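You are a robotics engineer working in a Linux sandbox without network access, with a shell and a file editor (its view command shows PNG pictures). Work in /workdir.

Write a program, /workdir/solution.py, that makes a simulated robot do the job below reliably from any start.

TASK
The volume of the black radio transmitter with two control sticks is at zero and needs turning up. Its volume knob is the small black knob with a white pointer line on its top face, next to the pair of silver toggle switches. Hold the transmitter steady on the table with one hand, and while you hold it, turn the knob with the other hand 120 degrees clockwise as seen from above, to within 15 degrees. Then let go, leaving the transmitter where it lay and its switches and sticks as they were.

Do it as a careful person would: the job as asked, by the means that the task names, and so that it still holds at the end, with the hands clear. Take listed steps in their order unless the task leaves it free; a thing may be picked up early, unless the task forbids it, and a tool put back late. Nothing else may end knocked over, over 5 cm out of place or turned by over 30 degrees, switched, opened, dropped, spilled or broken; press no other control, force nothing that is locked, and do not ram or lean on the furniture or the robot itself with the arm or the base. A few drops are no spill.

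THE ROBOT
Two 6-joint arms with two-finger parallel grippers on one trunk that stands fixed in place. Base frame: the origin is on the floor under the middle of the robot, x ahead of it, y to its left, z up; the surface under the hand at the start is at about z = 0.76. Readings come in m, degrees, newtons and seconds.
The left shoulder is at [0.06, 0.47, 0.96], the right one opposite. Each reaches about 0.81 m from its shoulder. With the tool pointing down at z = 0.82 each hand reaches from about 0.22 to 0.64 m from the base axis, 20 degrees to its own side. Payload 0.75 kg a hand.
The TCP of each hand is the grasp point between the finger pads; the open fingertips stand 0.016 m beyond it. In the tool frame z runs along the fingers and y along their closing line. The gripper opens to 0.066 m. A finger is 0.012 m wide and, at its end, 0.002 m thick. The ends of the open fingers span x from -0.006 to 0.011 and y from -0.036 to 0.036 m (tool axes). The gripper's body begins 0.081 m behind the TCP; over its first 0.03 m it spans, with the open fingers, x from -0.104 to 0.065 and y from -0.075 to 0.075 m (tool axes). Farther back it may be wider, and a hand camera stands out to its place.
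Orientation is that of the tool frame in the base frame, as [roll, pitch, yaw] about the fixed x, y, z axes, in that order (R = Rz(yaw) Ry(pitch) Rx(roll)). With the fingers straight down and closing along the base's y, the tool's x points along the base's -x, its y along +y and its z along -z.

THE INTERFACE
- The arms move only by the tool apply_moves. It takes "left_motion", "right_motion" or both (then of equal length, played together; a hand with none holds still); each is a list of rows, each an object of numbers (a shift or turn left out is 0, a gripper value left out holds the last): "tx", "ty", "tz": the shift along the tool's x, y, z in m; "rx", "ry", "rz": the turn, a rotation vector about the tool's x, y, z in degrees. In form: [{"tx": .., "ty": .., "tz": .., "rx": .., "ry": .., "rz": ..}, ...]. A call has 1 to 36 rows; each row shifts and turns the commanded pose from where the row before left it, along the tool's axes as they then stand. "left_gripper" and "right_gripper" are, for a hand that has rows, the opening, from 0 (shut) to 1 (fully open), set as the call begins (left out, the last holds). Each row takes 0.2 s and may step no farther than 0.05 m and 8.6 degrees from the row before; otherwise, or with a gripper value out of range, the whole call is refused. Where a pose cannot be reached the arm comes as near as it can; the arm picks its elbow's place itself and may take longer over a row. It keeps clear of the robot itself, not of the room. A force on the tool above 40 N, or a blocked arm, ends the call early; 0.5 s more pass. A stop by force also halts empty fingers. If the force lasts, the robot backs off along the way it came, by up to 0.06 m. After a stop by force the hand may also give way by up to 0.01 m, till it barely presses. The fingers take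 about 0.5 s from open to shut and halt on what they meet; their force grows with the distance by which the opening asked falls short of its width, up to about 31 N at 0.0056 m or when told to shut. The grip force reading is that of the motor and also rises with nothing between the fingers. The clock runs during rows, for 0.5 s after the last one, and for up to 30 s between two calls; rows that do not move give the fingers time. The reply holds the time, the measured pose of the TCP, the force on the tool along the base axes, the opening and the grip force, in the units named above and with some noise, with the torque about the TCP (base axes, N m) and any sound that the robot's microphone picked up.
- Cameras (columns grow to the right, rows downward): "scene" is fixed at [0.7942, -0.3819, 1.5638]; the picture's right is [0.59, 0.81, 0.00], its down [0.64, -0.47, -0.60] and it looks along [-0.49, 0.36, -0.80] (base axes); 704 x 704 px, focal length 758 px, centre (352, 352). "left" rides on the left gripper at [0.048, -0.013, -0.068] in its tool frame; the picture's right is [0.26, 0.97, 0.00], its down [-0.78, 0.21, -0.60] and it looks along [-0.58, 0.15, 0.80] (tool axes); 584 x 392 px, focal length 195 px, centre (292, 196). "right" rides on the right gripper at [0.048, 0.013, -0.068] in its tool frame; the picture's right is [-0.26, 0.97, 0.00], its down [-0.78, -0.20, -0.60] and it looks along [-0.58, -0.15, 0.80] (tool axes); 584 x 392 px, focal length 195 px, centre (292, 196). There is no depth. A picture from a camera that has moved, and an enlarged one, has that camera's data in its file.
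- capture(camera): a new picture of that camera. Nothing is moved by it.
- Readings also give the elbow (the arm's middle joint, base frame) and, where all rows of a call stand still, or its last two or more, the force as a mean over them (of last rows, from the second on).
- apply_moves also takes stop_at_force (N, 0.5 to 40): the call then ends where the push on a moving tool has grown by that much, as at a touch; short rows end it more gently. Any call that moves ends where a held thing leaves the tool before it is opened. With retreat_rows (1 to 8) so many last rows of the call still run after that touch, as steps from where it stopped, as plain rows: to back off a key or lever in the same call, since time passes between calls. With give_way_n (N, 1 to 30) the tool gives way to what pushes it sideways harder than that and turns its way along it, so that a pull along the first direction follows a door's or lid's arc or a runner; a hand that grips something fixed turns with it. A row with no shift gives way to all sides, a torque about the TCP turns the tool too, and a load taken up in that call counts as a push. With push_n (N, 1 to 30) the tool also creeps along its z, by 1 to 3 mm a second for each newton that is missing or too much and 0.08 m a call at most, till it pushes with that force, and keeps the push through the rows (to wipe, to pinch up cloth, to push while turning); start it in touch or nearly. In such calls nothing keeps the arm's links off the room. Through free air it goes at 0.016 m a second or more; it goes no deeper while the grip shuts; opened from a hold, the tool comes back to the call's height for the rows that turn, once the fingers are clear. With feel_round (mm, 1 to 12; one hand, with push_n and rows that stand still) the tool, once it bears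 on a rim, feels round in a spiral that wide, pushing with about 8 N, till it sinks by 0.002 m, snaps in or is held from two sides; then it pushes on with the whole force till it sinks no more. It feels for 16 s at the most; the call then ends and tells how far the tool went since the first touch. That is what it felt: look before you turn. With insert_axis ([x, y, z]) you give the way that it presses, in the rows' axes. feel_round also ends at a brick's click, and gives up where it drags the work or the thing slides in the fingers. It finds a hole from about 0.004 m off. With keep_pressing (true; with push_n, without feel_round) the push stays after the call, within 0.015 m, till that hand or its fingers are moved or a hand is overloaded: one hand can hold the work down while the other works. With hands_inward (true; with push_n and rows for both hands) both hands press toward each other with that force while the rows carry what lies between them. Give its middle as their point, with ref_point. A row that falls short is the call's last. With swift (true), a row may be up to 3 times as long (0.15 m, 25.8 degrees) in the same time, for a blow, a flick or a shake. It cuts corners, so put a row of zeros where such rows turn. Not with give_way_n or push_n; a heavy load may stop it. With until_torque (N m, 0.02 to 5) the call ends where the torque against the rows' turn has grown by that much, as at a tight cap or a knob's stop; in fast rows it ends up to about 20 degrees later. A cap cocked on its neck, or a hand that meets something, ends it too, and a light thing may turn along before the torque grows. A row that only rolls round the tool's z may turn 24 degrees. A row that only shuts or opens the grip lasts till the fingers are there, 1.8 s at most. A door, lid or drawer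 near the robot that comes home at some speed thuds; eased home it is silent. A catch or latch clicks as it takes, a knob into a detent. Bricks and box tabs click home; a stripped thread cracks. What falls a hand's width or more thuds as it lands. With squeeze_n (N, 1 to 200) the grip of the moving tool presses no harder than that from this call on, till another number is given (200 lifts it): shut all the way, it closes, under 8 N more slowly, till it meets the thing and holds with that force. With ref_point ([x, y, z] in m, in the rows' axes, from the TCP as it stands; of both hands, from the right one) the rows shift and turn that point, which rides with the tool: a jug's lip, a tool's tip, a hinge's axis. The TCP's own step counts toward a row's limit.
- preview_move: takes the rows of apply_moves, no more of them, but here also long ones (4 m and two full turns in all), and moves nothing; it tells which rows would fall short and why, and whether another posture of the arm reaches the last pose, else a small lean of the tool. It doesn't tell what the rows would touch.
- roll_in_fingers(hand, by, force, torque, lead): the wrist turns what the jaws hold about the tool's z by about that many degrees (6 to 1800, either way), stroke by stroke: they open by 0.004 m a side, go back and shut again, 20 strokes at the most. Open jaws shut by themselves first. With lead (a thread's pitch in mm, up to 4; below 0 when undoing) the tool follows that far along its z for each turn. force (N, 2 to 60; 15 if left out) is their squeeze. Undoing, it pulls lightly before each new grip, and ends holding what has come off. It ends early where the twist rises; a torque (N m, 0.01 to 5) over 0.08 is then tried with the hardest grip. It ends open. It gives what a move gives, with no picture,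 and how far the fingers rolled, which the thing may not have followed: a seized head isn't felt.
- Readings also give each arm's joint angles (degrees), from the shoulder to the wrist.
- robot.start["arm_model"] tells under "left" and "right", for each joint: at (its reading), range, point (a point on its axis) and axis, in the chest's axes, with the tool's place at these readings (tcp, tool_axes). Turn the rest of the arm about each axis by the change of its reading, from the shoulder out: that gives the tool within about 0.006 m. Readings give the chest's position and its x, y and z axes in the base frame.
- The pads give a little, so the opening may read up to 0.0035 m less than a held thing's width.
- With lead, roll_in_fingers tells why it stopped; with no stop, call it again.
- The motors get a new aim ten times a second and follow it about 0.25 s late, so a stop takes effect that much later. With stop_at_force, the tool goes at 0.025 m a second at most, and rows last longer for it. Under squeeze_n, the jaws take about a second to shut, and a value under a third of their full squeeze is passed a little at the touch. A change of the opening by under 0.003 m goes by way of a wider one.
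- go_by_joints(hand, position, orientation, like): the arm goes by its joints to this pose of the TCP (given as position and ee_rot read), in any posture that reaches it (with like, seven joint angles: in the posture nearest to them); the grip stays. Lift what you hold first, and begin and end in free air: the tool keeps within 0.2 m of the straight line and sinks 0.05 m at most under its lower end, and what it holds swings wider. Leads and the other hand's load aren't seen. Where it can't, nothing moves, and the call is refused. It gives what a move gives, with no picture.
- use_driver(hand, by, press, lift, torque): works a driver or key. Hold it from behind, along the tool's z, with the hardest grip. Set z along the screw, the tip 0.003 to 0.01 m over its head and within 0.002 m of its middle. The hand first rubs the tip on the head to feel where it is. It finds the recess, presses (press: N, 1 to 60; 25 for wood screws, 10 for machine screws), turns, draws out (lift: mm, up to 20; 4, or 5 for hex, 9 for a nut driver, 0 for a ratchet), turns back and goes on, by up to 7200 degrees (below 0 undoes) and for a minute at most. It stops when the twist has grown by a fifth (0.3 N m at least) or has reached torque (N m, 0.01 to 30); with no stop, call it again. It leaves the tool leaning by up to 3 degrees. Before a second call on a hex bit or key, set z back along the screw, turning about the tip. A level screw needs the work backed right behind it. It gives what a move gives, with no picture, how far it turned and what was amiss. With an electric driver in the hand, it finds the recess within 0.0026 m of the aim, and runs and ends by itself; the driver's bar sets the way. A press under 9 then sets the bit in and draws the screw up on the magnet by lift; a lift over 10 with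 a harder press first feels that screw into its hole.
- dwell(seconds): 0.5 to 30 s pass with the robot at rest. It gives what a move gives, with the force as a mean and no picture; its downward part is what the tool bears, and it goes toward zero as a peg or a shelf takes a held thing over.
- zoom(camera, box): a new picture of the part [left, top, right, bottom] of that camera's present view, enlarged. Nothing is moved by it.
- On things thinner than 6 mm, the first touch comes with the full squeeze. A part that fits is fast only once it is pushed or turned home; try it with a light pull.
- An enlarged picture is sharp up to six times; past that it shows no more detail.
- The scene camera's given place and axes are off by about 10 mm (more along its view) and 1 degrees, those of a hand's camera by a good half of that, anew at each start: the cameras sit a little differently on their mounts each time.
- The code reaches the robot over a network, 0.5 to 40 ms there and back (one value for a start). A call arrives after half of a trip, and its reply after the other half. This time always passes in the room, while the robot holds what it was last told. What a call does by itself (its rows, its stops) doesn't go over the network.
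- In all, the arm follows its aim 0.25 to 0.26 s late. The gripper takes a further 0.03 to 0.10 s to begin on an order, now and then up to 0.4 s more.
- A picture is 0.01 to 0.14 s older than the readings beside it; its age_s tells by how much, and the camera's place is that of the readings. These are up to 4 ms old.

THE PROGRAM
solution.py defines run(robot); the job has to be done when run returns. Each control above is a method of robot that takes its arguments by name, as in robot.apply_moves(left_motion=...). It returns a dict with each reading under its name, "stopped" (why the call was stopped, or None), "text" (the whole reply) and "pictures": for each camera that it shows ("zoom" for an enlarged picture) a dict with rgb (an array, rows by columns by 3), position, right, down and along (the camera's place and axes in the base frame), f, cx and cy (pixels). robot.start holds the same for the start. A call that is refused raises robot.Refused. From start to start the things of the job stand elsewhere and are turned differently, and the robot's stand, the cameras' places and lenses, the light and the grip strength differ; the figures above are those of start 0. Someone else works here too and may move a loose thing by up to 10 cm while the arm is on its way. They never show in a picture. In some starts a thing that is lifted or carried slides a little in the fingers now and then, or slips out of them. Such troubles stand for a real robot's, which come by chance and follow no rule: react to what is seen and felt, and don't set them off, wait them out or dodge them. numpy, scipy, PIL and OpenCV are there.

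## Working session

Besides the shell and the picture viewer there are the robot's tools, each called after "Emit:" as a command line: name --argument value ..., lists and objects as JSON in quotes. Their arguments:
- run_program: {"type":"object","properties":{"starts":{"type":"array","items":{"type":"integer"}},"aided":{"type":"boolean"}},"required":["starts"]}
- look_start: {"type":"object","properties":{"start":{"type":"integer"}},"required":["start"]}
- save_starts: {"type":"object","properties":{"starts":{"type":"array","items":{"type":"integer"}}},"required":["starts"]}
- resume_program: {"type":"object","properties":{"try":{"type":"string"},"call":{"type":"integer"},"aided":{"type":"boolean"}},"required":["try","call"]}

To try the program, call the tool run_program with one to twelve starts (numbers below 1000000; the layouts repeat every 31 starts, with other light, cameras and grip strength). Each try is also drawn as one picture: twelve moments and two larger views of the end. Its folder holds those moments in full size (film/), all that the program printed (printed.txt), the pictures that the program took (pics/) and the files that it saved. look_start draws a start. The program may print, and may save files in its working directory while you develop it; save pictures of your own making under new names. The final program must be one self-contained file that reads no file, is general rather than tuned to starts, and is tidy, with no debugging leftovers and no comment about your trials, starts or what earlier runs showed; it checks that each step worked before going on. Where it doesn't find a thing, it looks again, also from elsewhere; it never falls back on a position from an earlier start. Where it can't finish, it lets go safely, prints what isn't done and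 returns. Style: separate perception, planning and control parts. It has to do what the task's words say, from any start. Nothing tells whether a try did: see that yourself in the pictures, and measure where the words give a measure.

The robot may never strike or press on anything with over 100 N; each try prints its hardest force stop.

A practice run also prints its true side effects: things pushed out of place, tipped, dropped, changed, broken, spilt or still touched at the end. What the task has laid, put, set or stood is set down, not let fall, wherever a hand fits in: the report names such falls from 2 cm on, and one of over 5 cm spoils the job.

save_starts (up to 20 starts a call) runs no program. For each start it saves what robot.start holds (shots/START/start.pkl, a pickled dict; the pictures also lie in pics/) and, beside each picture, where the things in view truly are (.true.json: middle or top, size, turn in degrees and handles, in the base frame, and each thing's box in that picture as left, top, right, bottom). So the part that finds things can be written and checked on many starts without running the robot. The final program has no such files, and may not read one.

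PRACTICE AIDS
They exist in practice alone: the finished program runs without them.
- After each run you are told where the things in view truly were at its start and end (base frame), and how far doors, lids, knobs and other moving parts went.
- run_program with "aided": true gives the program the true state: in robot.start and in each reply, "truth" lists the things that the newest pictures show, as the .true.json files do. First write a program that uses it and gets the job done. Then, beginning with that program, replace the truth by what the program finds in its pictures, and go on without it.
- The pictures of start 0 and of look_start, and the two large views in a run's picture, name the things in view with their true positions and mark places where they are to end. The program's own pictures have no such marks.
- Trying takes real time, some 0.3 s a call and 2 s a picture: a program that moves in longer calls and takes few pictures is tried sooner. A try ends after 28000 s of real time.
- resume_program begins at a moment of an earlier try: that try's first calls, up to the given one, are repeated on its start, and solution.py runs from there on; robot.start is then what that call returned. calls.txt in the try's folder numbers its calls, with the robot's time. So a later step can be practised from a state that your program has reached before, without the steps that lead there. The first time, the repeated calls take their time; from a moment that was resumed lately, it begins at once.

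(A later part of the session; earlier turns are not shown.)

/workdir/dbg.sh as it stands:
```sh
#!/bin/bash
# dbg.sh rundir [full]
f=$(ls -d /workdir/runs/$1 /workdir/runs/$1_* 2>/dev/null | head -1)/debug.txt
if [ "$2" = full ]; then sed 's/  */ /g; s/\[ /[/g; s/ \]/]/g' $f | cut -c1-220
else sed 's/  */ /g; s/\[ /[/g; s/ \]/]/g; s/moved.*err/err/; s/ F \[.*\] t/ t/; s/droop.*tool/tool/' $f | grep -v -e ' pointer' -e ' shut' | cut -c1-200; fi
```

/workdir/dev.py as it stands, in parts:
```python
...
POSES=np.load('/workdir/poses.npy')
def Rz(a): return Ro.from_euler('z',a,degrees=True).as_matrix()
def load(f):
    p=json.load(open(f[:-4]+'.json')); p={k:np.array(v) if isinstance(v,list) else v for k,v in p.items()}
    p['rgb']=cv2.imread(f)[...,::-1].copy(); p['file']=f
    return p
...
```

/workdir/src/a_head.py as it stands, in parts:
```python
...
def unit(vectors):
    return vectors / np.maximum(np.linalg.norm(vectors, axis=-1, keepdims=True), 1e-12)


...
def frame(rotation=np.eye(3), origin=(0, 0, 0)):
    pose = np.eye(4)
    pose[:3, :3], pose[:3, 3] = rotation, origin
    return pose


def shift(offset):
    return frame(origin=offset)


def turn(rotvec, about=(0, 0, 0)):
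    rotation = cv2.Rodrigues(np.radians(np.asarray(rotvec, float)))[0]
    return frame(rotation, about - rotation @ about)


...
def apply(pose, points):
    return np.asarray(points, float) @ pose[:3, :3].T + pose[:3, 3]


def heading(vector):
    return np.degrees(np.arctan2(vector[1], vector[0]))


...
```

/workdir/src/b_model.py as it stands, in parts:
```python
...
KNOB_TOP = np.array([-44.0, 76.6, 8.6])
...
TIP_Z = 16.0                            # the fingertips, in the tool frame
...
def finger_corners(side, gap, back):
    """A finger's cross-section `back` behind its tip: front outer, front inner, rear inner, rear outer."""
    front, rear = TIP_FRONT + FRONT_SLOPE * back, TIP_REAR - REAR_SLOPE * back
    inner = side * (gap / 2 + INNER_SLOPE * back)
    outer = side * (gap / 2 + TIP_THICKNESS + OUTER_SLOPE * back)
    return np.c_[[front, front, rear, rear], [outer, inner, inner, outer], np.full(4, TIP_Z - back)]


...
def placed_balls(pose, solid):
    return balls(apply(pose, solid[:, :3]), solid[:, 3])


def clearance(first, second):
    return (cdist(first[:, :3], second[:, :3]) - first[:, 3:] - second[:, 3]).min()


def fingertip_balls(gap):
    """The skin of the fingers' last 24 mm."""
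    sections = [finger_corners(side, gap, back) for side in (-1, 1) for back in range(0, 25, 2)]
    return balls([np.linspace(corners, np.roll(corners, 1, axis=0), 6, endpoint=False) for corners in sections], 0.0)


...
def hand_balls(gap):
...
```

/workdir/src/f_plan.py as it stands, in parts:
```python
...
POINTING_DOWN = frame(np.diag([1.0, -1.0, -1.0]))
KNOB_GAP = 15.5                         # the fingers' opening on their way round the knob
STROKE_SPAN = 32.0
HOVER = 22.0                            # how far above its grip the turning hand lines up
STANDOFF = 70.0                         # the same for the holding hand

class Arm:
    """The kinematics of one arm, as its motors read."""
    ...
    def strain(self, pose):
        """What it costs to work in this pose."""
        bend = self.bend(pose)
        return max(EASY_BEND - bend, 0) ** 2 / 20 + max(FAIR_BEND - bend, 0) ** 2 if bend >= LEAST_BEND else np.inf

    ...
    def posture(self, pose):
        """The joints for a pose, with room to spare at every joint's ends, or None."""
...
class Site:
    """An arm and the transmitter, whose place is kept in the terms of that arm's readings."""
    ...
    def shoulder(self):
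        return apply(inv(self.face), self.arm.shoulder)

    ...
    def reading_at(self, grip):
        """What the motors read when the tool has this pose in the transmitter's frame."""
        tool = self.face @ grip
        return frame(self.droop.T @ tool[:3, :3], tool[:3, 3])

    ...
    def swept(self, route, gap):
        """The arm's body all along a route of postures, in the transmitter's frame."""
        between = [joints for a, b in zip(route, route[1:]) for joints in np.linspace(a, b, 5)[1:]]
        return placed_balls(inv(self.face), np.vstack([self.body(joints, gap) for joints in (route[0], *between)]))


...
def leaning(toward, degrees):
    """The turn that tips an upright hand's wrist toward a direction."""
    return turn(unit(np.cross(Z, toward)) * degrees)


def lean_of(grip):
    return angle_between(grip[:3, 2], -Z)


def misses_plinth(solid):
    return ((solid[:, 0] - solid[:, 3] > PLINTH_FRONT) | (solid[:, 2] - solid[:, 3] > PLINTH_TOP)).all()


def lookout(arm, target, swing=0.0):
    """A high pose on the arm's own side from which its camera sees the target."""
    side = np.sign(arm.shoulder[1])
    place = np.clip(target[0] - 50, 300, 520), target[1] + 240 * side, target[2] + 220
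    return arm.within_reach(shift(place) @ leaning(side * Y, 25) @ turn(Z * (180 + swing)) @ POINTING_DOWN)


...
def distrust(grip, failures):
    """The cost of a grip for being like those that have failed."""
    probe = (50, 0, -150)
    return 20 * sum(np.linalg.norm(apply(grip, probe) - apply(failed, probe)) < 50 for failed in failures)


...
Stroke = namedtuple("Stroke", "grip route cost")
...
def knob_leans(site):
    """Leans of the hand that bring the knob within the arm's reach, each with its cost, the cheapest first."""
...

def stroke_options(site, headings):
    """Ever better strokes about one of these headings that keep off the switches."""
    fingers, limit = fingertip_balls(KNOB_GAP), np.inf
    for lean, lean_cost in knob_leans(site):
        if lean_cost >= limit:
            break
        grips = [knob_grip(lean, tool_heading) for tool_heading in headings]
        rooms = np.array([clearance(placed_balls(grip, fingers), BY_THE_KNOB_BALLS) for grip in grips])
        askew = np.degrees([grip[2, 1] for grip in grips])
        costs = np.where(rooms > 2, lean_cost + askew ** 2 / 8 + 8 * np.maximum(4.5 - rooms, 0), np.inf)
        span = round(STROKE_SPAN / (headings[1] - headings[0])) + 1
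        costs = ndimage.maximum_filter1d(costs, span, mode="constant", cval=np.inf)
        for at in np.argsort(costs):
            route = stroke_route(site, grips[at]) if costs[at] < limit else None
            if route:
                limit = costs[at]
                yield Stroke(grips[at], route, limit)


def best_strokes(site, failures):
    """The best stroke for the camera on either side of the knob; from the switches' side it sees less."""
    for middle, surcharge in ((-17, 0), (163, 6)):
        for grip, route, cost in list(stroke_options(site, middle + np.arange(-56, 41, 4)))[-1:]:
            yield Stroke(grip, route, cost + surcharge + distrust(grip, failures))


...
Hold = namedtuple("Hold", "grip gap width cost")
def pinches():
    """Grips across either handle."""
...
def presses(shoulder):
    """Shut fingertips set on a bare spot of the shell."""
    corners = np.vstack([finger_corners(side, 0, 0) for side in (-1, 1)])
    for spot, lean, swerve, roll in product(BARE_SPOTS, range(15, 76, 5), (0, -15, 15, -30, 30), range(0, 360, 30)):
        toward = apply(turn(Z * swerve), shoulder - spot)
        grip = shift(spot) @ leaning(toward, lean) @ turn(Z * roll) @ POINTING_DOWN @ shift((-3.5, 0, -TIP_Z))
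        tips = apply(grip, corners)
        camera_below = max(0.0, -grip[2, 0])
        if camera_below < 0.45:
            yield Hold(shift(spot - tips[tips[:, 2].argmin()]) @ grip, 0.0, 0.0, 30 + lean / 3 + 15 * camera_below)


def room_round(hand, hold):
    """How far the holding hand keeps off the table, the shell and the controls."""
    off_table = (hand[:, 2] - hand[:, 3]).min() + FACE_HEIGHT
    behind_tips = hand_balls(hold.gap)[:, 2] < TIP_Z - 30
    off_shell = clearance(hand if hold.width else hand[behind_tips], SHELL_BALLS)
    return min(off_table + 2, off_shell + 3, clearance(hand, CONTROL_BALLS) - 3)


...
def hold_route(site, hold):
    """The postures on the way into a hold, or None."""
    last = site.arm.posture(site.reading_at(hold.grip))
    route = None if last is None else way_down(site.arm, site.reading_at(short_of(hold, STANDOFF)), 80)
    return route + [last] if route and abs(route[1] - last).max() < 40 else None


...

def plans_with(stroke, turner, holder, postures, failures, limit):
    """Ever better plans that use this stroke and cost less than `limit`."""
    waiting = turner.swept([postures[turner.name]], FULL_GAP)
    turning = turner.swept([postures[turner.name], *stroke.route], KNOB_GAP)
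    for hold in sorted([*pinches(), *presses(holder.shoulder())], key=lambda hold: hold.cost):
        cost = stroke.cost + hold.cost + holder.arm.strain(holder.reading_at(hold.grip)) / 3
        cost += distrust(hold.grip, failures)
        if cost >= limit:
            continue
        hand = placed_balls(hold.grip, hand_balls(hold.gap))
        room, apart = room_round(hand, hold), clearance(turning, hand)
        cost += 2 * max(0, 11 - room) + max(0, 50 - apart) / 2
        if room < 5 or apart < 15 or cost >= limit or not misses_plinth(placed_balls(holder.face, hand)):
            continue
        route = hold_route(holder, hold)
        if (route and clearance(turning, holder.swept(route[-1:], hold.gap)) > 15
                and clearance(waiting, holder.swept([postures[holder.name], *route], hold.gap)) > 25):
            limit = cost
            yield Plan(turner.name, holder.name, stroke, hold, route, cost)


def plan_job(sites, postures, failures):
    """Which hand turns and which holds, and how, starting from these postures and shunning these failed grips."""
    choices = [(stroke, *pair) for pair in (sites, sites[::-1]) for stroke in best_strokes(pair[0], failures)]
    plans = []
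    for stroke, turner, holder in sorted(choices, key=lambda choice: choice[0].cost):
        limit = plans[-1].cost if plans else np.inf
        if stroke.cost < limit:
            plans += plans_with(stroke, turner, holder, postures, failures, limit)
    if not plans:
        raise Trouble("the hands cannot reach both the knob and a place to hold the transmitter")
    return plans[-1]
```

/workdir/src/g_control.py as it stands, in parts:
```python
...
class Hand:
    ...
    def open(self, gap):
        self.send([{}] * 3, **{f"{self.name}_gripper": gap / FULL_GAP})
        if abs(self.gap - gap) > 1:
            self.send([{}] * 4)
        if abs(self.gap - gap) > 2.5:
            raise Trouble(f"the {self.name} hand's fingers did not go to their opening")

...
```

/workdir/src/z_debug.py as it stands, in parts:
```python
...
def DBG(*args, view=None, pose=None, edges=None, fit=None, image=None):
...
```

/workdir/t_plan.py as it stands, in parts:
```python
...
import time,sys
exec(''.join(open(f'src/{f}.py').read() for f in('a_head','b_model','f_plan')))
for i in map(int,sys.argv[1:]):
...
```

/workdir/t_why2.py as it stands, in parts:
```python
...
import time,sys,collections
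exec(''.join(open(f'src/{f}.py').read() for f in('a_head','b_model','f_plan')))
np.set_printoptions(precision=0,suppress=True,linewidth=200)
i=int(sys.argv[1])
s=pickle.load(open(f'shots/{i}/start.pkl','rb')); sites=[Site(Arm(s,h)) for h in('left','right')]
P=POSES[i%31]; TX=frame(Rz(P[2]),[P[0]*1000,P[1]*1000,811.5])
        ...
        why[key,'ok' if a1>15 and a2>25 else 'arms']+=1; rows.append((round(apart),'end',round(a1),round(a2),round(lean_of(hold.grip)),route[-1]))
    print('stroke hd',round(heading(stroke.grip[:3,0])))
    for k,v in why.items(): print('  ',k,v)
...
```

```bash
cd /workdir && ./dbg.sh 038_start195 | grep -v ' fit\| ridge\|POINTER\|anew' | cut -c1-150 | head -190
```

```text
1 fingers 93 108
2 fingers 103 108
6 fingers 108 108
8 left face [449.66 179.55 809.2] 147.6 change [2.66 -29.45 -2.3] tool [143.81 -159.28 220.63]
10 right face [454.1 178.9 812.17] 146.7 change [-4.9 -6.1 0.67] tool [-112.61 246.29 212.96]
11 square up [np.float64(0.033087726188796296), np.float64(0.9232295360950502)] 479.90241920382977 479.8952923159144
12 PLAN right lean 27.999999999999996 -26.23319976308482 [55.44 57.46 45.27 -0.36 48.66 133.89] hold [88.36 -62.93 -25.] 0.0 29.0 [29.87 27.81 107.68 
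13 left err [0.84 -0.45 -0.14] t 29.1
15 left face [452.03 176.7 811.56] 147.3 change [2.25 -2.87 2.35] tool [91.25 -63.64 122.51]
16 NUDGE {'n': 2, 'd': array([42., 90., 0.]), 'late': True, 'yaw': 3}
17 left err [0.95 0.09 2.82] t 34.9
19 TROUBLE the left hand's camera does not see the transmitter where it was
20 left err [-0.12 0.1 0.27] t 36.4
21 left err [1.5 0.23 3.9] t 40.1
22 left err [-0.58 -0.32 5.7] t 42.0
23 left err [0.26 0.17 4.79] t 46.0
28 left face [449.79 179.86 808.95] 147.7 change [11.79 -8.14 -2.55] tool [143.79 -159.54 221.79]
30 right face [450.09 179.57 811.21] 147.6 change [-2.91 -2.43 -0.29] tool [-113.57 246.32 209.69]
31 square up [np.float64(-0.0415811566005857), np.float64(0.09701885290161272)] 480.88486370535395 480.7369397926077
32 PLAN right lean 27.999999999999996 -26.233554740029753 [55.42 57.61 45.13 -0.19 48.73 133.91] hold [87.04 -57.07 -25.] 0.0 29.0 [30.68 27.94 107.49
33 left err [1.06 -0.37 1.79] t 71.8
35 left face [452.12 178.4 810.58] 147.1 change [2.48 -1.43 1.63] tool [89.31 -56.42 125.16]
36 left err [2.34 0.74 0.63] t 76.5
38 left face [449.36 176.6 810.56] 147.0 change [-2.75 -1.8 -0.02] tool [84.32 -61.72 45.65]
39 left err [0.08 0.95 -0.53] t 79.0
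41 left face [448.93 175.74 810.4] 146.8 change [-0.44 -0.86 -0.16] tool [87.78 -58.6 9.63]
42 left err [1.06 -0.08 0.2] t 81.4
44 in place? 26.0 [1.02 -0.13 0.51]
45 left err [1.99 -1.07 4.74] t 85.9
46 pic [584 392]
47 held? 4.742018951513501 [-6.9, 3.7, 2.6]
48 in place? 25.6 [1.13 -0.07 0.26]
49 right err [2.62 -0.65 1.23] t 90.8
51 right face [451.56 178.13 809.58] 147.8 change [1.93 -1.5 -1.63] tool [-44.36 99.99 119.84]
52 right err [0.33 0.61 1.18] t 95.9
54 right face [452.33 178.11 810.17] 147.6 change [0.77 -0.02 0.59] tool [-44.2 94.65 37.56]
57 line up [0.59 -0.49 0.62]
58 right err [0.12 -1.66 0.14] t 98.0
60 right face [452.5 178.09 810.18] 147.5 change [0.17 -0.03 0.01] tool [-45.79 90.8 26.51]
63 line up [-0.88 1.37 0.12]
64 right err [0.05 -0.68 -0.79] t 99.7
66 right face [452.39 178.07 810.38] 147.6 change [-0.11 -0.02 0.21] tool [-45.29 89.95 25.38]
69 line up [-0.45 0.57 -1.03]
70 right err [0.87 -0.54 3.04] t 101.8
72 right face [453.19 178.4 810.53] 147.7 change [0.8 0.33 0.14] tool [-45.32 85.58 20.45]
75 line up [-0.38 0.75 2.94]
76 right err [0.18 0.42 1.21] t 103.6
78 right face [452.65 178.4 810.47] 147.8 change [-0.53 -0. -0.06] tool [-45.34 84.05 18.81]
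81 line up [-0.38 -0.76 1.3]
83 right face [452.74 178.33 810.38] 147.9 change [0.09 -0.07 -0.09] tool [-44.81 83.96 18.88]
86 line up [0.06 -0.83 1.36]
87 right err [0.14 0.71 1.25] t 106.6
88 right err [0.07 0.32 1.38] t 108.0
89 right err [0.42 0.63 1.15] t 109.3
90 right err [0.27 0.57 1.32] t 110.6
91 right err [0.14 0.44 1.28] t 111.9
93 right face [452.91 178.71 810.42] 148.1 change [0.17 0.39 0.04] tool [-44.72 84.86 18.79]
96 line up [0.27 0.05 1.27]
97 right err [-0.26 0.29 1.36] t 113.7
98 right err [-0.15 0.52 1.35] t 115.0
99 right err [0.17 0.66 1.19] t 116.3
100 right err [0.47 0.75 1.24] t 117.7
101 right err [0.44 0.68 1.25] t 119.0
103 right face [453.21 178.82 810.43] 148.1 change [0.3 0.11 0.02] tool [-44.76 84.25 18.79]
106 line up [0.25 -0.54 1.26]
107 right err [0.2 0.55 1.13] t 120.8
108 right err [0.13 0.51 1.17] t 122.1
109 right err [0.19 0.53 1.16] t 123.4
110 right err [0.23 0.47 1.12] t 124.8
111 right err [-0. 0.21 1.3] t 126.1
113 right face [453.45 179.05 810.4] 148.2 change [0.24 0.22 -0.04] tool [-44.77 84.93 18.89]
116 line up [0.26 0.17 1.34]
117 right err [-0.53 -0.11 1.43] t 127.8
118 right err [0.42 -0. 1.39] t 129.1
119 right err [0.35 0.2 1.58] t 130.4
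120 right err [0.34 0.22 1.35] t 131.8
121 right err [0.42 0.16 2.27] t 133.3
123 right face [453.53 178.79 810.34] 148.2 change [0.07 -0.25 -0.06] tool [-45.05 84.25 19.88]
126 line up [-0.02 -0.53 2.35]
127 right err [0.11 0.51 1.14] t 135.1
128 right err [0.51 0.85 1.25] t 136.4
129 right err [0.23 0.57 1.27] t 137.7
130 right err [0.15 0.47 1.19] t 139.1
131 right err [0.13 0.41 1.27] t 140.5
133 right face [453.56 178.9 810.53] 148.3 change [0.03 0.11 0.19] tool [-44.86 84.5 18.63]
136 line up [0.13 -0.3 1.11]
137 held? 4.312843850143736 [-1.3, 2.0, 3.7]
138 in place? 25.9 [1.35 0.33 -0.17]
141 right face [453.36 178.93 810.78] 148.2 change [-0.2 0.03 0.26] tool [-44.85 85.51 18.09]
145 right face [453.54 178.78 810.37] 148.2 change [0.19 -0.15 -0.41] tool [-43.07 85.21 18.81]
148 line up [1.98 0.47 1.26]
149 right err [-1.36 0.74 1.28] t 150.2
150 right err [1.03 -0.34 1.24] t 151.5
151 right err [0.87 -0.38 1.13] t 152.8
152 right err [0.89 -0.45 1.12] t 154.1
153 right err [0.85 -0.54 1.23] t 155.5
155 right face [453.88 179.07 810.49] 148.5 change [0.34 0.3 0.11] tool [-45.53 85.4 18.67]
158 line up [-0.58 0.67 1.11]
159 held? 4.312753524515983 [-2.2, 0.5, 4.8]
160 in place? 25.9 [1.33 0.3 -0.17]
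163 right face [453.57 179.03 810.6] 148.3 change [-0.31 -0.05 0.11] tool [-45.45 86.1 18.2]
167 right face [453.85 178.81 810.32] 148.4 change [0.28 -0.22 -0.28] tool [-42.68 84.89 18.75]
170 line up [2.33 0.14 1.2]
171 right err [-1.35 1.44 1.05] t 165.2
172 right err [-1.26 0.84 1.33] t 166.5
173 right err [-0.53 0.78 0.92] t 167.9
174 right err [-0.67 0.76 0.99] t 169.2
175 right err [-0.57 0.6 1.06] t 170.5
177 right face [454.5 179.45 810.12] 148.9 change [0.65 0.64 -0.19] tool [-43.29 85.8 18.8]
180 line up [1.73 1.05 1.25]
181 right err [-1.25 0.61 1.56] t 172.2
182 right err [-1.08 0.71 1.5] t 173.6
183 right err [-0.86 0.82 1.5] t 174.9
184 right err [-0.71 0.77 1.54] t 176.2
185 right err [-0.77 0.7 1.43] t 177.5
187 right face [455.19 180.13 810.51] 149.2 change [0.68 0.68 0.39] tool [-43.38 85.7 18.59]
190 line up [1.62 0.91 1.06]
191 right err [-1.87 0.17 0.97] t 179.3
192 right err [-0.56 0.33 1.11] t 180.6
193 right err [0.37 -0.38 1.11] t 181.9
194 right err [0.61 -0.6 1.14] t 183.3
195 right err [0.58 -0.42 1.06] t 184.6
197 right face [455.72 180.47 810.64] 149.5 change [0.53 0.33 0.13] tool [-44.93 85.66 18.48]
200 line up [0.04 0.9 0.93]
201 held? 4.103995007970298 [-0.7, 1.7, 5.7]
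202 in place? 25.9 [1.49 0.72 -0.37]
205 right face [455.09 180.1 810.6] 149.2 change [-0.63 -0.37 -0.04] tool [-46.38 84.58 17.93]
209 right face [455.32 179.93 810.33] 149.3 change [0.23 -0.17 -0.26] tool [-42.37 84.62 18.88]
212 line up [2.75 -0.15 1.35]
213 right err [-1.58 1.31 1.42] t 194.4
214 right err [-1.03 1.63 1.31] t 195.7
215 right err [-1.2 1.33 1.32] t 197.0
216 right err [-1.2 1.25 1.34] t 198.4
217 right err [-1.11 1.36 1.28] t 199.7
219 right face [455.85 180.29 810.53] 149.6 change [0.54 0.36 0.2] tool [-42.56 85.02 18.63]
222 line up [2.46 0.18 1.13]
223 right err [-2.24 0.97 1.13] t 201.5
224 right err [-2.05 0.91 1.29] t 202.8
225 right err [-1.4 0.55 1.12] t 204.2
226 right err [-0.37 0.49 1.19] t 205.5
227 right err [-0.27 0.09 1.18] t 206.8
229 right face [456.66 180.73 810.44] 150.0 change [0.81 0.44 -0.09] tool [-43.69 85.9 18.82]
232 line up [1.3 1.18 1.26]
233 right err [1.07 0.67 1.06] t 208.5
234 right err [-0.14 -1.04 0.95] t 209.8
235 right err [-0.06 -0.77 0.85] t 211.2
236 right err [0.34 -0.74 0.86] t 212.5
237 right err [0.9 0.04 1.03] t 213.8
239 right face [458.18 182.25 810.57] 150.6 change [1.52 1.53 0.13] tool [-44.4 86.79 18.45]
242 line up [0.5 1.98 0.94]
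243 right err [0.98 -0.51 0.98] t 215.5
244 right err [0.82 -0.64 1.17] t 216.9
245 right err [1.73 -0.14 0.72] t 218.2
246 right err [1.66 -0.28 0.88] t 219.5
247 right err [1.05 -0.42 1.09] t 220.8
249 right face [459.6 183.35 810.78] 151.1 change [1.42 1.09 0.22] tool [-44.63 86.69 18.43]
252 line up [0.3 1.93 0.88]
253 right err [0.35 -0.97 0.65] t 222.7
254 right err [1.24 -0.28 0.56] t 224.0
255 right err [0.97 -0.47 0.81] t 225.3
256 HELD UP stopped in row 3 (right hand): the force on the tool passed its limit at 40 N (the readings are from after the stop); the commanded pose i
258 right err [1.96 0.42 0.77] t 228.4
259 right err [0.74 0.03 0.91] t 229.8
261 right face [460.71 184.96 810.79] 151.7 change [1.11 1.61 0.01] tool [-44.65 86.75 18.46]
264 line up [0.32 1.96 0.93]
265 right err [0.95 -0.8 0.84] t 231.6
266 right err [1.54 -0.08 0.52] t 232.9
267 right err [1.03 -0.26 0.8] t 234.2
268 right err [1.59 0.27 0.47] t 235.6
269 right err [1.19 0.04 0.74] t 236.9
270 TROUBLE the turning hand does not line up with the knob
271 right err [0.65 0.28 -0.39] t 238.2
272 HELD UP stopped in row 4 (right hand): the force on the tool passed its limit at 40 N (the readings are from after the stop); the commanded pose i
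274 HELD UP stopped in row 4 (right hand): the force on the tool passed its limit at 40 N (the readings are from after the stop); the commanded pose i
276 right err [-0.6 -1.03 -13.59] t 245.3
277 right err [2.64 -2.77 -0.15] t 248.9
279 left err [-0.03 0.01 0.12] t 250.9
280 left err [-1.12 0.48 -0.4] t 254.8
281 left err [-0.95 -0.35 -2.73] t 256.9
282 left err [0.61 1.26 1.03] t 262.1
287 left face [456.47 185.2 808.33] 150.6 change [12.47 -14.8 -3.17] tool [135.63 -166.93 217.74]
289 right face [457.13 183.59 810.36] 150.6 change [-4.87 1.59 -1.14] tool [-101.61 251.47 213.43]
290 square up [np.float64(0.10512925669763717), np.float64(0.05768585501579082)] 482.6301815892028 480.9978795592415
291 PLAN left lean 3.99999999999995 -17.007694296307893 [43.91 45.94 63.32 -2.18 69.15 -17.86] hold [23.11 75.66 10.49] 75.0 0.0 [66.56 57.04 75.25 -1
292 right err [-0.65 -0.12 -18.35] t 294.1
294 right face [457.74 182.23 805.47] 151.4 change [0.88 -1.39 -4.89] tool [37.94 115.89 132.57]
295 right err [2.63 -2.75 -12.29] t 299.1
297 right face [458.83 180.17 805.83] 151.2 change [1.09 -2.06 0.36] tool [32.27 116.75 53.38]
298 right err [1.54 -5.25 -11.96] t 301.2
300 right face [458.86 179.67 805.98] 151.4 change [0.03 -0.5 0.15] tool [25.53 99.54 26.14]
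```

```bash
cd /workdir && ./dbg.sh 038_start195 | grep -v ' fit\| ridge\|POINTER\|anew' | cut -c1-200 | sed -n '185,250p'; ls runs/038_start195 runs/038_start195/pics | head -60
```

```text
292 right err [-0.65 -0.12 -18.35] t 294.1
294 right face [457.74 182.23 805.47] 151.4 change [0.88 -1.39 -4.89] tool [37.94 115.89 132.57]
295 right err [2.63 -2.75 -12.29] t 299.1
297 right face [458.83 180.17 805.83] 151.2 change [1.09 -2.06 0.36] tool [32.27 116.75 53.38]
298 right err [1.54 -5.25 -11.96] t 301.2
300 right face [458.86 179.67 805.98] 151.4 change [0.03 -0.5 0.15] tool [25.53 99.54 26.14]
301 right err [2.89 -2.91 -3.83] t 304.9
302 right err [-1.69 1.08 -1.93] t 306.3
303 right err [2.93 -1.6 -1.65] t 307.6
304 right err [-1.86 1. -1.57] t 308.9
305 right err [2.39 -1.54 -0.96] t 310.2
306 in place? 0.2 [2.38 -1.54 8.04]
307 right err [0.36 1.6 5.97] t 311.8
308 pic [584 392]
309 held? 5.970008101103986 [-4.1, -9.9, 4.9]
310 in place? 0.2 [1.71 -2.21 2.03]
311 in place? 0.2 [1.71 -2.21 2.03]
312 right err [2.77 4.83 19.57] t 313.6
313 pic [584 392]
314 held? 19.565413950054108 [-2.2, -0.1, 6.5]
315 in place? 0.2 [2.64 -1.43 1.66]
316 left err [-1.26 1.73 -0.38] t 320.6
318 left face [458.14 182.9 809.15] 151.0 change [1.29 -2.37 0.82] tool [-38.23 74.28 119.75]
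319 left err [-0.32 0.01 -3.9] t 325.9
321 left face [459.63 182.75 809.55] 150.4 change [1.48 -0.16 0.39] tool [-42.04 76.67 36.66]
324 line up [0.94 0.18 -4.3]
325 left err [-1.19 0.95 -1.44] t 327.7
327 left face [459.63 182.83 809.57] 150.3 change [0. 0.09 0.03] tool [-42.3 76.4 27.52]
330 line up [1.41 -0.27 -1.47]
331 left err [0.39 -0.51 -0.42] t 329.7
333 left face [459.67 182.9 809.55] 150.3 change [0.04 0.07 -0.02] tool [-44.92 77.11 18.61]
336 line up [-0.55 0.27 -0.4]
338 left face [459.76 182.84 809.52] 150.3 change [0.09 -0.06 -0.03] tool [-44.81 77.45 17.82]
341 line up [-0.48 0.63 -1.18]
342 held? 19.72029331752549 [-0.7, 0.7, 6.2]
343 in place? 0.2 [2.77 -1.58 1.82]
346 left face [460.12 182.42 808.48] 150.3 change [0.36 -0.42 -1.03] tool [-43.81 77.28 19.01]
349 left err [-1.03 0.26 -6.08] t 339.0
351 left face [459.7 182.63 809.36] 150.1 change [-0.42 0.22 0.88] tool [-41.58 78.05 33.97]
354 left err [0.19 -0.28 -0.13] t 341.0
355 left err [-1.69 1.19 -7.11] t 343.9
356 left err [-0.34 0.92 -4.29] t 345.6
357 left err [1.08 1. 2.35] t 349.9
358 right err [-0.19 0.41 0.56] t 351.3
359 right err [-0.31 1.01 -1.43] t 355.1
360 right err [-1.51 1.75 0.8] t 357.0
361 right err [1.52 -1.99 0.45] t 364.8
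363 left face [458.48 186.58 808.38] 150.5 change [1.63 1.31 0.04] tool [135.83 -166.64 219.94]
364 moved by [-0.78 -1.94 0.04] [-0. 0. -0.23]
runs/038_start195:
calls.txt
d001_fingers.jpg
d002_fingers.jpg
d003_fit.jpg
d006_fingers.jpg
d007_fit.jpg
d009_fit.jpg
d014_fit.jpg
d018_fit.jpg
d024_fit.jpg
d027_fit.jpg
d029_fit.jpg
d034_fit.jpg
d037_fit.jpg
d040_fit.jpg
d050_fit.jpg
d053_fit.jpg
d059_fit.jpg
d065_fit.jpg
d071_fit.jpg
d077_fit.jpg
d082_fit.jpg
d092_fit.jpg
d102_fit.jpg
d112_fit.jpg
d122_fit.jpg
d132_fit.jpg
d140_fit.jpg
d144_fit.jpg
d154_fit.jpg
d162_fit.jpg
d166_fit.jpg
d176_fit.jpg
d186_fit.jpg
d196_fit.jpg
d204_fit.jpg
d208_fit.jpg
d218_fit.jpg
d228_fit.jpg
d238_fit.jpg
d248_fit.jpg
d260_fit.jpg
d283_fit.jpg
d286_fit.jpg
d288_fit.jpg
d293_fit.jpg
d296_fit.jpg
d299_fit.jpg
d317_fit.jpg
d320_fit.jpg
d326_fit.jpg
d332_fit.jpg
d337_fit.jpg
d345_fit.jpg
d350_fit.jpg
d362_fit.jpg
debug.txt
film
film.png
```

View /workdir/runs/038_start195/film.png

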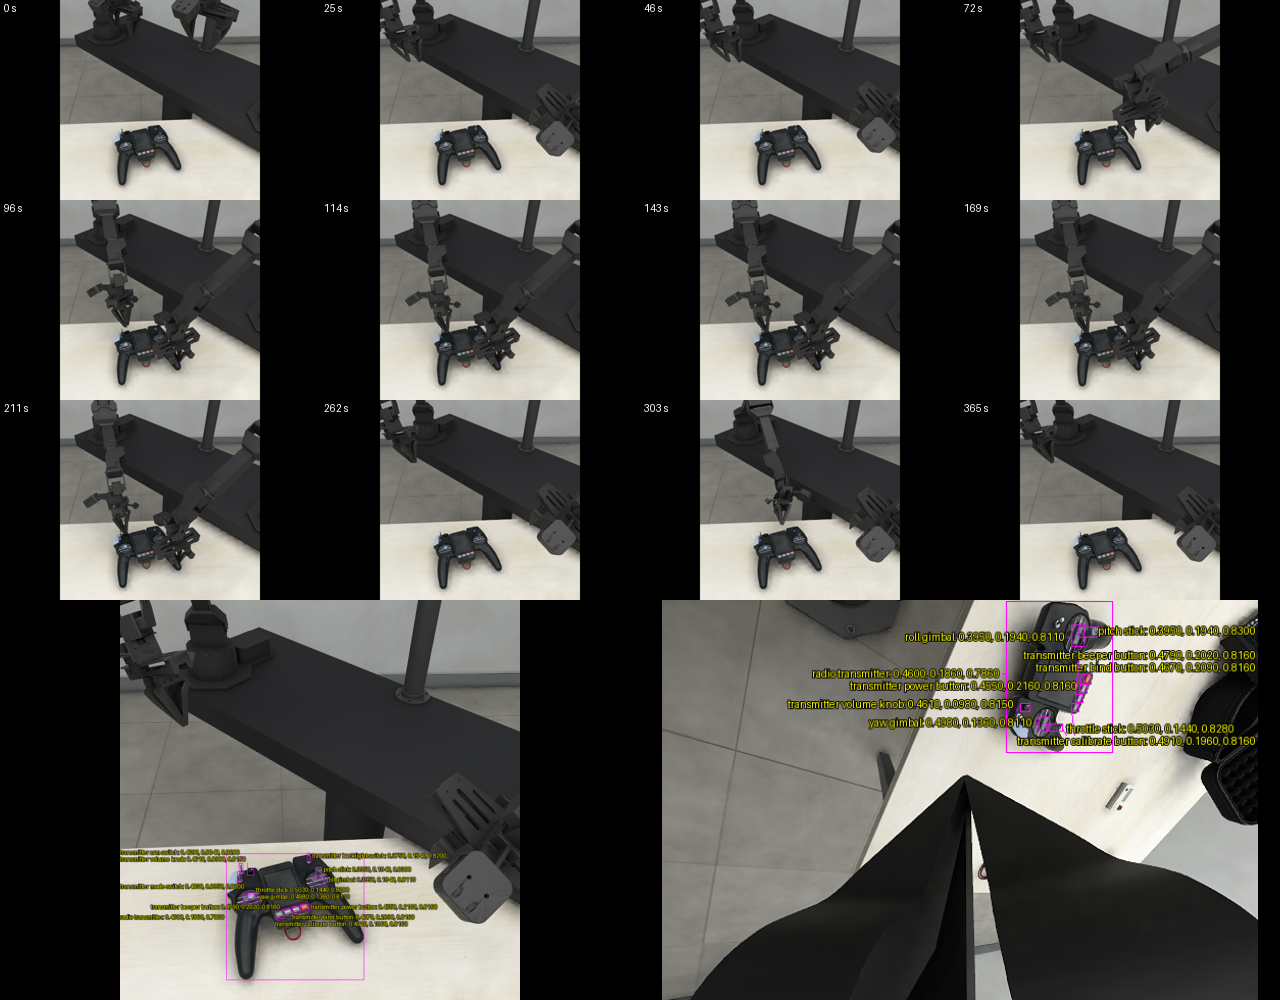

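View /workdir/runs/038_start195/d317_fit.jpg

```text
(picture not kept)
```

```bash
cd /workdir && ls runs/038_start195/pics | tail -22; ls runs/038_start195/film
```

```text
228_zoom.json
228_zoom.png
237_right.json
237_right.png
239_right.json
239_right.png
243_zoom.json
243_zoom.png
245_zoom.json
245_zoom.png
247_zoom.json
247_zoom.png
249_zoom.json
249_zoom.png
251_zoom.json
251_zoom.png
256_zoom.json
256_zoom.png
259_zoom.json
259_zoom.png
271_zoom.json
271_zoom.png
00_0s.png
01_25s.png
02_46s.png
03_72s.png
04_96s.png
05_114s.png
06_143s.png
07_169s.png
08_211s.png
09_262s.png
10_303s.png
11_365s.png
```

```bash
cd /workdir && cat > t_why3.py <<'E'
from dev import *
import time,sys,collections
exec(''.join(open(f'src/{f}.py').read() for f in('a_head','b_model','f_plan')).replace('DBG(','(lambda *a:0)('))
np.set_printoptions(precision=0,suppress=True,linewidth=200)
i=int(sys.argv[1])
s=pickle.load(open(f'shots/{i}/start.pkl','rb')); sites=[Site(Arm(s,h)) for h in('left','right')]
P=POSES[i%31]; TX=frame(Rz(P[2]),[P[0]*1000,P[1]*1000,811.5])
for a in sites: a.face=TX
post={a.name:a.arm.posture(lookout(a.arm,TX[:3,3])) for a in sites}
turner,holder=sites
corners = np.vstack([finger_corners(side, 0, 0) for side in (-1, 1)])
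for stroke in best_strokes(turner,[]):
    turning = turner.swept([post[turner.name], *stroke.route], KNOB_GAP)
    rows=[]
    for spot,lean,swerve,roll in product([np.array((20,61,4.5)),np.array((24,61,4.5))],range(50,81,5),range(-45,46,15),range(0,360,15)):
        toward = apply(turn(Z * swerve), holder.shoulder() - spot)
        grip = shift(spot) @ leaning(toward, lean) @ turn(Z * roll) @ POINTING_DOWN @ shift((-3.5, 0, -TIP_Z))
        tips = apply(grip, corners); cb=max(0,-grip[2,0])
        if cb>=0.45: continue
        hold=Hold(shift(spot - tips[tips[:, 2].argmin()]) @ grip, 0.0, 0.0, 0)
        st=holder.arm.strain(holder.reading_at(hold.grip))
        if st==np.inf: continue
        hand=placed_balls(hold.grip,hand_balls(0.0))
        room=room_round(hand,hold)
        if room<5 or not misses_plinth(placed_balls(holder.face, hand)): continue
        d=cdist(turning[:,:3],hand[:,:3])-turning[:,3:]-hand[:,3]
        a,b=np.unravel_index(d.argmin(),d.shape)
        if d.min()<12: continue
        route=hold_route(holder,hold)
        rows.append((round(d.min()),spot[0],lean,swerve,roll,round(room),round(st),turning[a],hand_balls(0.0)[b],None if not route else route[-1]))
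    print('stroke hd',round(heading(stroke.grip[:3,0])),stroke.cost)
    for r in sorted(rows,key=lambda r:-r[0])[:22]: print('    ',*r)
E
python t_why3.py 9
```

```text
stroke hd -17 0.8937507796973785
     26 24.0 80 -15 15 6 0 [-37. 132. 117.  23.] [ -85.    0. -117.   32.] [  67.   57.   78. -147.   40. -140.]
     25 20.0 80 -15 15 6 0 [-14.  95.  67.  12.] [-18.  15. -50.  12.] [  66.   57.   78. -147.   40. -140.]
     15 20.0 75 -15 15 17 0 [-37. 132. 117.  23.] [ -85.    0. -117.   32.] [  66.   55.   78. -142.   33. -145.]
     15 24.0 75 -15 15 15 0 [-37. 132. 117.  23.] [ -85.    0. -117.   32.] [  66.   55.   78. -142.   33. -144.]
     15 24.0 80 0 30 6 0 [-45. 132. 117.  23.] [ -85.    0. -117.   32.] None
     14 20.0 80 0 30 6 0 [-17.  98.  68.  12.] [-18.  15. -50.  12.] None
     13 20.0 60 -45 345 8 7 [-12. 126. 115.  23.] [ -85.    0. -117.   32.] None
stroke hd 147 22.8509947005789
     21 24.0 80 -15 15 6 0 [ 4. 84. 51.  1.] [-15.  19. -24.   1.] [  67.   57.   78. -147.   40. -140.]
     19 20.0 80 -15 15 6 0 [ 1. 89. 52.  1.] [-15.  19. -24.   1.] [  66.   57.   78. -147.   40. -140.]
     18 20.0 80 0 330 6 0 [-20.  86.  25.   1.] [-15.  19. -24.   1.] None
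     18 24.0 75 -15 15 15 0 [ 4. 84. 51.  1.] [-15.  19. -24.   1.] [  66.   55.   78. -142.   33. -144.]
     18 24.0 80 0 330 5 0 [ -3. 112. 117.  23.] [ 10.  56. -97.  23.] None
     15 20.0 75 -15 15 17 0 [ 4. 84. 51.  1.] [-15.  19. -24.   1.] [  66.   55.   78. -142.   33. -145.]
     14 20.0 75 -15 210 7 0 [  5. 109. 115.  23.] [ 56. -15. -80.  15.] [  67.   56.   77. -141.   34.   19.]
     14 24.0 80 0 30 6 0 [ 1. 89. 52.  1.] [-15.  19. -24.   1.] None
     13 20.0 75 -15 315 12 0 [  5. 109. 115.  23.] [ 10.  56. -97.  23.] None
     13 20.0 75 0 210 15 0 [-2. 93. 54.  1.] [ 24. -15. -50.  12.] None
     13 20.0 80 0 30 6 0 [ 1. 89. 52.  1.] [-15.  19. -24.   1.] None
     13 24.0 75 -15 0 12 0 [ 11. 106. 113.  23.] [ -8.  56. -97.  23.] None
     13 24.0 75 0 210 14 0 [-2. 93. 54.  1.] [ 24. -15. -50.  12.] None
```

```bash
cd /workdir && python - <<'E'
def sub(path, old, new):
    t=open(path).read(); assert t.count(old)==1,(path,old); open(path,'w').write(t.replace(old,new))
P='src/f_plan.py'
sub(P,'''def stroke_options(site, headings):
    """Ever better strokes about one of these headings that keep off the switches."""
    fingers, limit = fingertip_balls(KNOB_GAP), np.inf
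    for lean, lean_cost in knob_leans(site):
''','''def stroke_options(site, leans, headings):
    """Ever better strokes with one of these leans and about one of these headings that keep off the switches."""
    fingers, limit = fingertip_balls(KNOB_GAP), np.inf
    for lean, lean_cost in leans:
''')
sub(P,'''def best_strokes(site, failures):
    """The best stroke for the camera on either side of the knob; from the switches' side it sees less."""
    for middle, surcharge in ((-17, 0), (163, 6)):
        for grip, route, cost in list(stroke_options(site, middle + np.arange(-56, 41, 4)))[-1:]:
            yield Stroke(grip, route, cost + surcharge + distrust(grip, failures))
''','''def best_strokes(site, other, failures):
    """The best stroke for the camera on either side of the knob, and the best that leans away from the other arm."""
    leans, away = knob_leans(site), unit((KNOB_TOP - other.shoulder()) * (1, 1, 0))
    shy_leans = [(lean, cost) for lean, cost in leans if lean[:3, 2] @ away > 0.1]
    for (middle, surcharge), choice in product(CAMERA_SIDES, (leans, shy_leans)):
        for grip, route, cost in list(stroke_options(site, choice, middle + np.arange(-56, 41, 4)))[-1:]:
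            yield Stroke(grip, route, cost + surcharge + distrust(grip, failures))
''')
sub(P,'''STROKE_SPAN = 32.0
''','''STROKE_SPAN = 32.0
CAMERA_SIDES = (-17, 0), (163, 6)       # the turning hand's heading and its cost: from the second side it sees less
''')
sub(P,'best_strokes(pair[0], failures)','best_strokes(*pair, failures)')
E
sed -i "s/for f in('a_head','b_model','f_plan')))$/for f in('a_head','b_model','f_plan')).replace('DBG(','(lambda *a:0)('))/" t_plan.py
python t_plan.py $(seq 0 15) > p1.txt & python t_plan.py $(seq 16 30) > p2.txt; wait; cat p1.txt p2.txt
```

```text
0 70 r lean 12 ask 6 hd -44 elb 57 c 28 | hold [ 83. -22.   5.] lean 45 w 0.0 c 47 elb 55 65 apart 49 room 10 12
1 -164 l lean 4 ask 1 hd -17 elb 90 c 1 | hold [20. 77. 13.] lean 75 w 0.0 c 72 elb 86 99 apart 27 room 13 19
2 115 r lean 0 ask 0 hd -17 elb 66 c 1 | hold [ 88. -63. -25.] lean 0 w 29.0 c 0 elb 89 86 apart 62 room 11 12
3 39 l lean 0 ask 0 hd -17 elb 64 c 1 | hold [-89. -67. -28.] lean 30 w 29.0 c 8 elb 79 79 apart 59 room 10 5
4 61 l lean 4 ask 4 hd -17 elb 57 c 3 | hold [-88. -63. -25.] lean 0 w 29.0 c 7 elb 50 46 apart 39 room 11 10
5 28 l lean 0 ask 0 hd -17 elb 65 c 1 | hold [-89. -67. -28.] lean 30 w 29.0 c 8 elb 108 110 apart 59 room 10 8
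6 80 l lean 20 ask -7 hd -178 elb 45 c 50 | hold [-87. -41. -20.] lean 20 w 34.0 c 24 elb 48 56 apart 33 room 8 18
7 158 r lean 4 ask 2 hd -17 elb 59 c 2 | hold [ 88. -63. -25.] lean 0 w 29.0 c 0 elb 82 79 apart 58 room 11 4
8 58 l lean 0 ask 0 hd -17 elb 69 c 1 | hold [-89. -57. -25.] lean 31 w 31.0 c 14 elb 50 51 apart 49 room 9 12
9 148 l lean 8 ask -5 hd -25 elb 69 c 8 | hold [23. 76. 11.] lean 75 w 0.0 c 79 elb 77 92 apart 17 room 7 17
10 123 r lean 8 ask 8 hd -17 elb 51 c 14 | hold [ 88. -63. -25.] lean 0 w 29.0 c 3 elb 45 40 apart 69 room 11 5
11 124 r lean 0 ask 0 hd -17 elb 74 c 1 | hold [ 88. -63. -25.] lean 0 w 29.0 c 0 elb 66 63 apart 62 room 11 6
12 99 r lean 0 ask 0 hd -17 elb 69 c 1 | hold [ 88. -63. -25.] lean 0 w 29.0 c 0 elb 58 54 apart 62 room 11 5
13 70 l lean 4 ask 1 hd -17 elb 71 c 1 | hold [-88. -63. -25.] lean 0 w 29.0 c 9 elb 57 53 apart 33 room 11 7
14 152 r lean 8 ask 8 hd -17 elb 45 c 20 | hold [ 88. -63. -25.] lean 0 w 29.0 c 0 elb 84 81 apart 69 room 11 4
15 73 l lean 0 ask 0 hd -17 elb 106 c 1 | hold [-97. -51.  -5.] lean 50 w 0.0 c 47 elb 52 62 apart 59 room 28 7
16 34 l lean 16 ask 11 hd -36 elb 45 c 45 | hold [-88. -54. -23.] lean 14 w 31.0 c 8 elb 57 61 apart 54 room 9 5
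17 36 l lean 12 ask 11 hd -32 elb 48 c 30 | hold [-88. -63. -25.] lean 0 w 29.0 c 1 elb 95 93 apart 48 room 11 14
18 135 r lean 16 ask 10 hd -36 elb 46 c 45 | hold [ 88. -63. -25.] lean 0 w 29.0 c 0 elb 107 105 apart 87 room 11 18
19 57 l lean 8 ask 8 hd -21 elb 48 c 16 | hold [-89. -65. -26.] lean 10 w 29.0 c 2 elb 66 62 apart 51 room 11 6
20 84 l lean 4 ask 0 hd -17 elb 57 c 1 | hold [-88. -54. -23.] lean 14 w 31.0 c 20 elb 52 50 apart 27 room 9 14
21 70 l lean 12 ask 8 hd -10 elb 51 c 23 | hold [-87. -43. -21.] lean 22 w 34.0 c 22 elb 50 57 apart 39 room 7 12
22 125 r lean 16 ask 11 hd -40 elb 46 c 44 | hold [ 85. -42. -20.] lean 10 w 34.0 c 8 elb 55 57 apart 70 room 9 4
23 148 r lean 0 ask 0 hd -17 elb 81 c 1 | hold [ 88. -63. -25.] lean 0 w 29.0 c 0 elb 67 64 apart 62 room 11 5
24 19 l lean 16 ask 14 hd -28 elb 49 c 46 | hold [-88. -63. -25.] lean 0 w 29.0 c 1 elb 50 45 apart 53 room 11 9
25 44 l lean 4 ask 4 hd -17 elb 57 c 3 | hold [-89. -66. -27.] lean 20 w 29.0 c 8 elb 47 44 apart 53 room 10 8
26 68 l lean 0 ask 0 hd -17 elb 103 c 1 | hold [-97. -49.  -5.] lean 50 w 0.0 c 49 elb 53 66 apart 47 room 36 9
27 92 r lean 8 ask 7 hd -17 elb 48 c 25 | hold [ 84. -24.   6.] lean 40 w 0.0 c 44 elb 54 63 apart 54 room 19 10
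28 22 l lean 0 ask 0 hd -17 elb 74 c 1 | hold [-89. -67. -28.] lean 30 w 29.0 c 8 elb 108 111 apart 59 room 10 5
29 134 r lean 4 ask 4 hd -17 elb 58 c 3 | hold [ 88. -63. -25.] lean 0 w 29.0 c 0 elb 84 81 apart 65 room 11 4
30 64 l lean 8 ask 8 hd -13 elb 52 c 13 | hold [-88. -56. -24.] lean 22 w 31.0 c 11 elb 52 51 apart 52 room 9 13
```

```bash
cd /workdir && python - <<'E'
def sub(path, old, new):
    t=open(path).read(); assert t.count(old)==1,(path,old); open(path,'w').write(t.replace(old,new))
P='src/f_plan.py'
sub(P,'range(0, 360, 30)):','range(0, 360, 15)):')
sub(P,'''def room_round(hand, hold):''','''def holds_in_reach(site, failures):
    """The holds that an arm can reach, the cheapest first."""
    holds = []
    for hold in (*pinches(), *presses(site.shoulder())):
        strain = site.arm.strain(site.reading_at(hold.grip))
        if strain < np.inf:
            holds.append(hold._replace(cost=hold.cost + strain / 3 + distrust(hold.grip, failures)))
    return sorted(holds, key=lambda hold: hold.cost)


def room_round(hand, hold):''')
sub(P,'''def plans_with(stroke, turner, holder, postures, failures, limit):
    """Ever better plans that use this stroke and cost less than `limit`."""''','''def plans_with(stroke, holds, turner, holder, postures, limit):
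    """Ever better plans that use this stroke and one of these holds, and cost less than `limit`."""''')
sub(P,'''    for hold in sorted([*pinches(), *presses(holder.shoulder())], key=lambda hold: hold.cost):
        cost = stroke.cost + hold.cost + holder.arm.strain(holder.reading_at(hold.grip)) / 3
        cost += distrust(hold.grip, failures)
        if cost >= limit:
            continue
''','''    for hold in holds:
        cost = stroke.cost + hold.cost
        if cost >= limit:
            break
''')
sub(P,'''    plans = []
    for stroke, turner, holder in sorted(choices, key=lambda choice: choice[0].cost):
        limit = plans[-1].cost if plans else np.inf
        if stroke.cost < limit:
            plans += plans_with(stroke, turner, holder, postures, failures, limit)
''','''    holds = {site: holds_in_reach(site, failures) for site in sites}
    plans = []
    for stroke, turner, holder in sorted(choices, key=lambda choice: choice[0].cost):
        plans += plans_with(stroke, holds[holder], turner, holder, postures, plans[-1].cost if plans else np.inf)
''')
E
cp p1.txt p1o.txt; cp p2.txt p2o.txt
python t_plan.py $(seq 0 15) > p1.txt & python t_plan.py $(seq 16 30) > p2.txt; wait; diff <(cat p1o.txt p2o.txt | sed 's/ [0-9]*$//') <(cat p1.txt p2.txt | sed 's/ [0-9]*$//'); cat p1.txt p2.txt | awk '{printf "%s ", $NF}'
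```

```text
10c10
< 9 148 l lean 8 ask -5 hd -25 elb 69 c 8 | hold [23. 76. 11.] lean 75 w 0.0 c 79 elb 77 92 apart 17 room 7
---
> 9 148 l lean 8 ask -5 hd -25 elb 69 c 8 | hold [23. 75. 12.] lean 70 w 0.0 c 70 elb 77 90 apart 16 room 15
28c28
< 27 92 r lean 8 ask 7 hd -17 elb 48 c 25 | hold [ 84. -24.   6.] lean 40 w 0.0 c 44 elb 54 63 apart 54 room 19
---
> 27 92 r lean 8 ask 7 hd -17 elb 48 c 25 | hold [ 84. -24.   5.] lean 40 w 0.0 c 44 elb 55 63 apart 51 room 19
14 21 19 11 11 10 17 11 11 15 10 8 7 7 8 7 11 21 24 9 12 13 10 9 11 12 8 9 7 8 10 
```

```bash
cd /workdir && python - <<'E'
def sub(path, old, new):
    t=open(path).read(); assert t.count(old)==1,(path,old); open(path,'w').write(t.replace(old,new))
sub('src/f_plan.py','max(0, 50 - apart) / 2\n','max(0, 50 - apart) / 2 + 2 * max(0, 24 - apart)\n')
E
python t_plan.py 9 20 1; cat > t_jit.py <<'E'
from dev import *
import time,sys
exec(''.join(open(f'src/{f}.py').read() for f in('a_head','b_model','f_plan')).replace('DBG(','(lambda *a:0)('))
rng=np.random.default_rng(int(sys.argv[2]))
i=int(sys.argv[1])
s=pickle.load(open(f'shots/{i}/start.pkl','rb')); sites=[Site(Arm(s,h)) for h in('left','right')]
P=POSES[i%31]; TX=frame(Rz(P[2]),[P[0]*1000,P[1]*1000,811.5])
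for rep in range(int(sys.argv[3])):
    for a in sites:
        a.face=shift(rng.normal(0,3,3))@TX@turn(Z*rng.normal(0,1)); a.droop=turn(rng.normal(0,2.5,3))[:3,:3]
    post={a.name:a.arm.posture(lookout(a.arm,TX[:3,3])) for a in sites}
    try: p=plan_job(sites,post,[])
    except Trouble as e: print(i,e); continue
    a=sites[p.turner=='right']; b=sites[p.turner!='right']; g=p.hold.grip; k=p.stroke.grip
    room=clearance(a.swept([post[a.name],*p.stroke.route],KNOB_GAP),b.swept(p.hold_route[-1:],p.hold.gap))
    print(i,p.turner[0],'lean',round(lean_of(k)),'ask',round(np.degrees(k[2,1])),'hd',round(heading(k[:3,0])),'elb',round(p.stroke.route[-1][2]),'c',round(p.stroke.cost),'| hold',g[:3,3].round(),'lean',round(lean_of(g)),'w',p.hold.width,'c',round(p.cost-p.stroke.cost),'elb',round(p.hold_route[-1][2]),round(p.hold_route[1][2]),'apart',round(room),'room',round(room_round(placed_balls(g,hand_balls(p.hold.gap)),p.hold)),flush=True)
E
python t_jit.py 9 0 6 > p1.txt & python t_jit.py 9 1 6 > p2.txt; wait; cat p1.txt p2.txt
```

```text
9 148 l lean 8 ask -5 hd -25 elb 69 c 8 | hold [16. 76. 14.] lean 75 w 0.0 c 74 elb 78 93 apart 25 room 17 13
20 84 l lean 4 ask 0 hd -17 elb 57 c 1 | hold [-88. -54. -23.] lean 14 w 31.0 c 20 elb 52 50 apart 27 room 9 12
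1 -164 l lean 4 ask 1 hd -17 elb 90 c 1 | hold [20. 77. 13.] lean 75 w 0.0 c 72 elb 86 99 apart 27 room 13 22
9 l lean 8 ask -5 hd -25 elb 68 c 8 | hold [23. 76. 11.] lean 75 w 0.0 c 67 elb 77 92 apart 25 room 14
9 l lean 8 ask -5 hd -25 elb 74 c 8 | hold [23. 76. 11.] lean 75 w 0.0 c 68 elb 78 93 apart 25 room 14
9 l lean 8 ask -5 hd -25 elb 71 c 8 | hold [23. 76. 11.] lean 75 w 0.0 c 68 elb 75 90 apart 25 room 14
9 l lean 8 ask -5 hd -25 elb 76 c 8 | hold [23. 76. 11.] lean 75 w 0.0 c 68 elb 76 90 apart 25 room 15
9 l lean 8 ask -5 hd -25 elb 65 c 8 | hold [19. 76. 11.] lean 75 w 0.0 c 86 elb 80 95 apart 17 room 15
9 l lean 8 ask -5 hd -25 elb 71 c 8 | hold [23. 76. 11.] lean 75 w 0.0 c 68 elb 79 93 apart 25 room 15
9 l lean 8 ask -5 hd -25 elb 74 c 7 | hold [23. 76. 11.] lean 75 w 0.0 c 68 elb 77 91 apart 25 room 15
9 r lean 28 ask 15 hd -26 elb 42 c 113 | hold [ 88. -63. -25.] lean 0 w 29.0 c 0 elb 108 105 apart 112 room 11
9 l lean 8 ask -5 hd -25 elb 73 c 7 | hold [23. 76. 11.] lean 75 w 0.0 c 68 elb 78 92 apart 25 room 15
9 l lean 8 ask -5 hd -25 elb 67 c 8 | hold [23. 76. 11.] lean 75 w 0.0 c 68 elb 78 93 apart 25 room 14
9 l lean 8 ask -5 hd -25 elb 70 c 8 | hold [16. 76. 14.] lean 75 w 0.0 c 74 elb 78 92 apart 25 room 17
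9 r lean 32 ask 28 hd -22 elb 48 c 161 | hold [ 88. -63. -25.] lean 0 w 29.0 c 0 elb 110 107 apart 102 room 11
```

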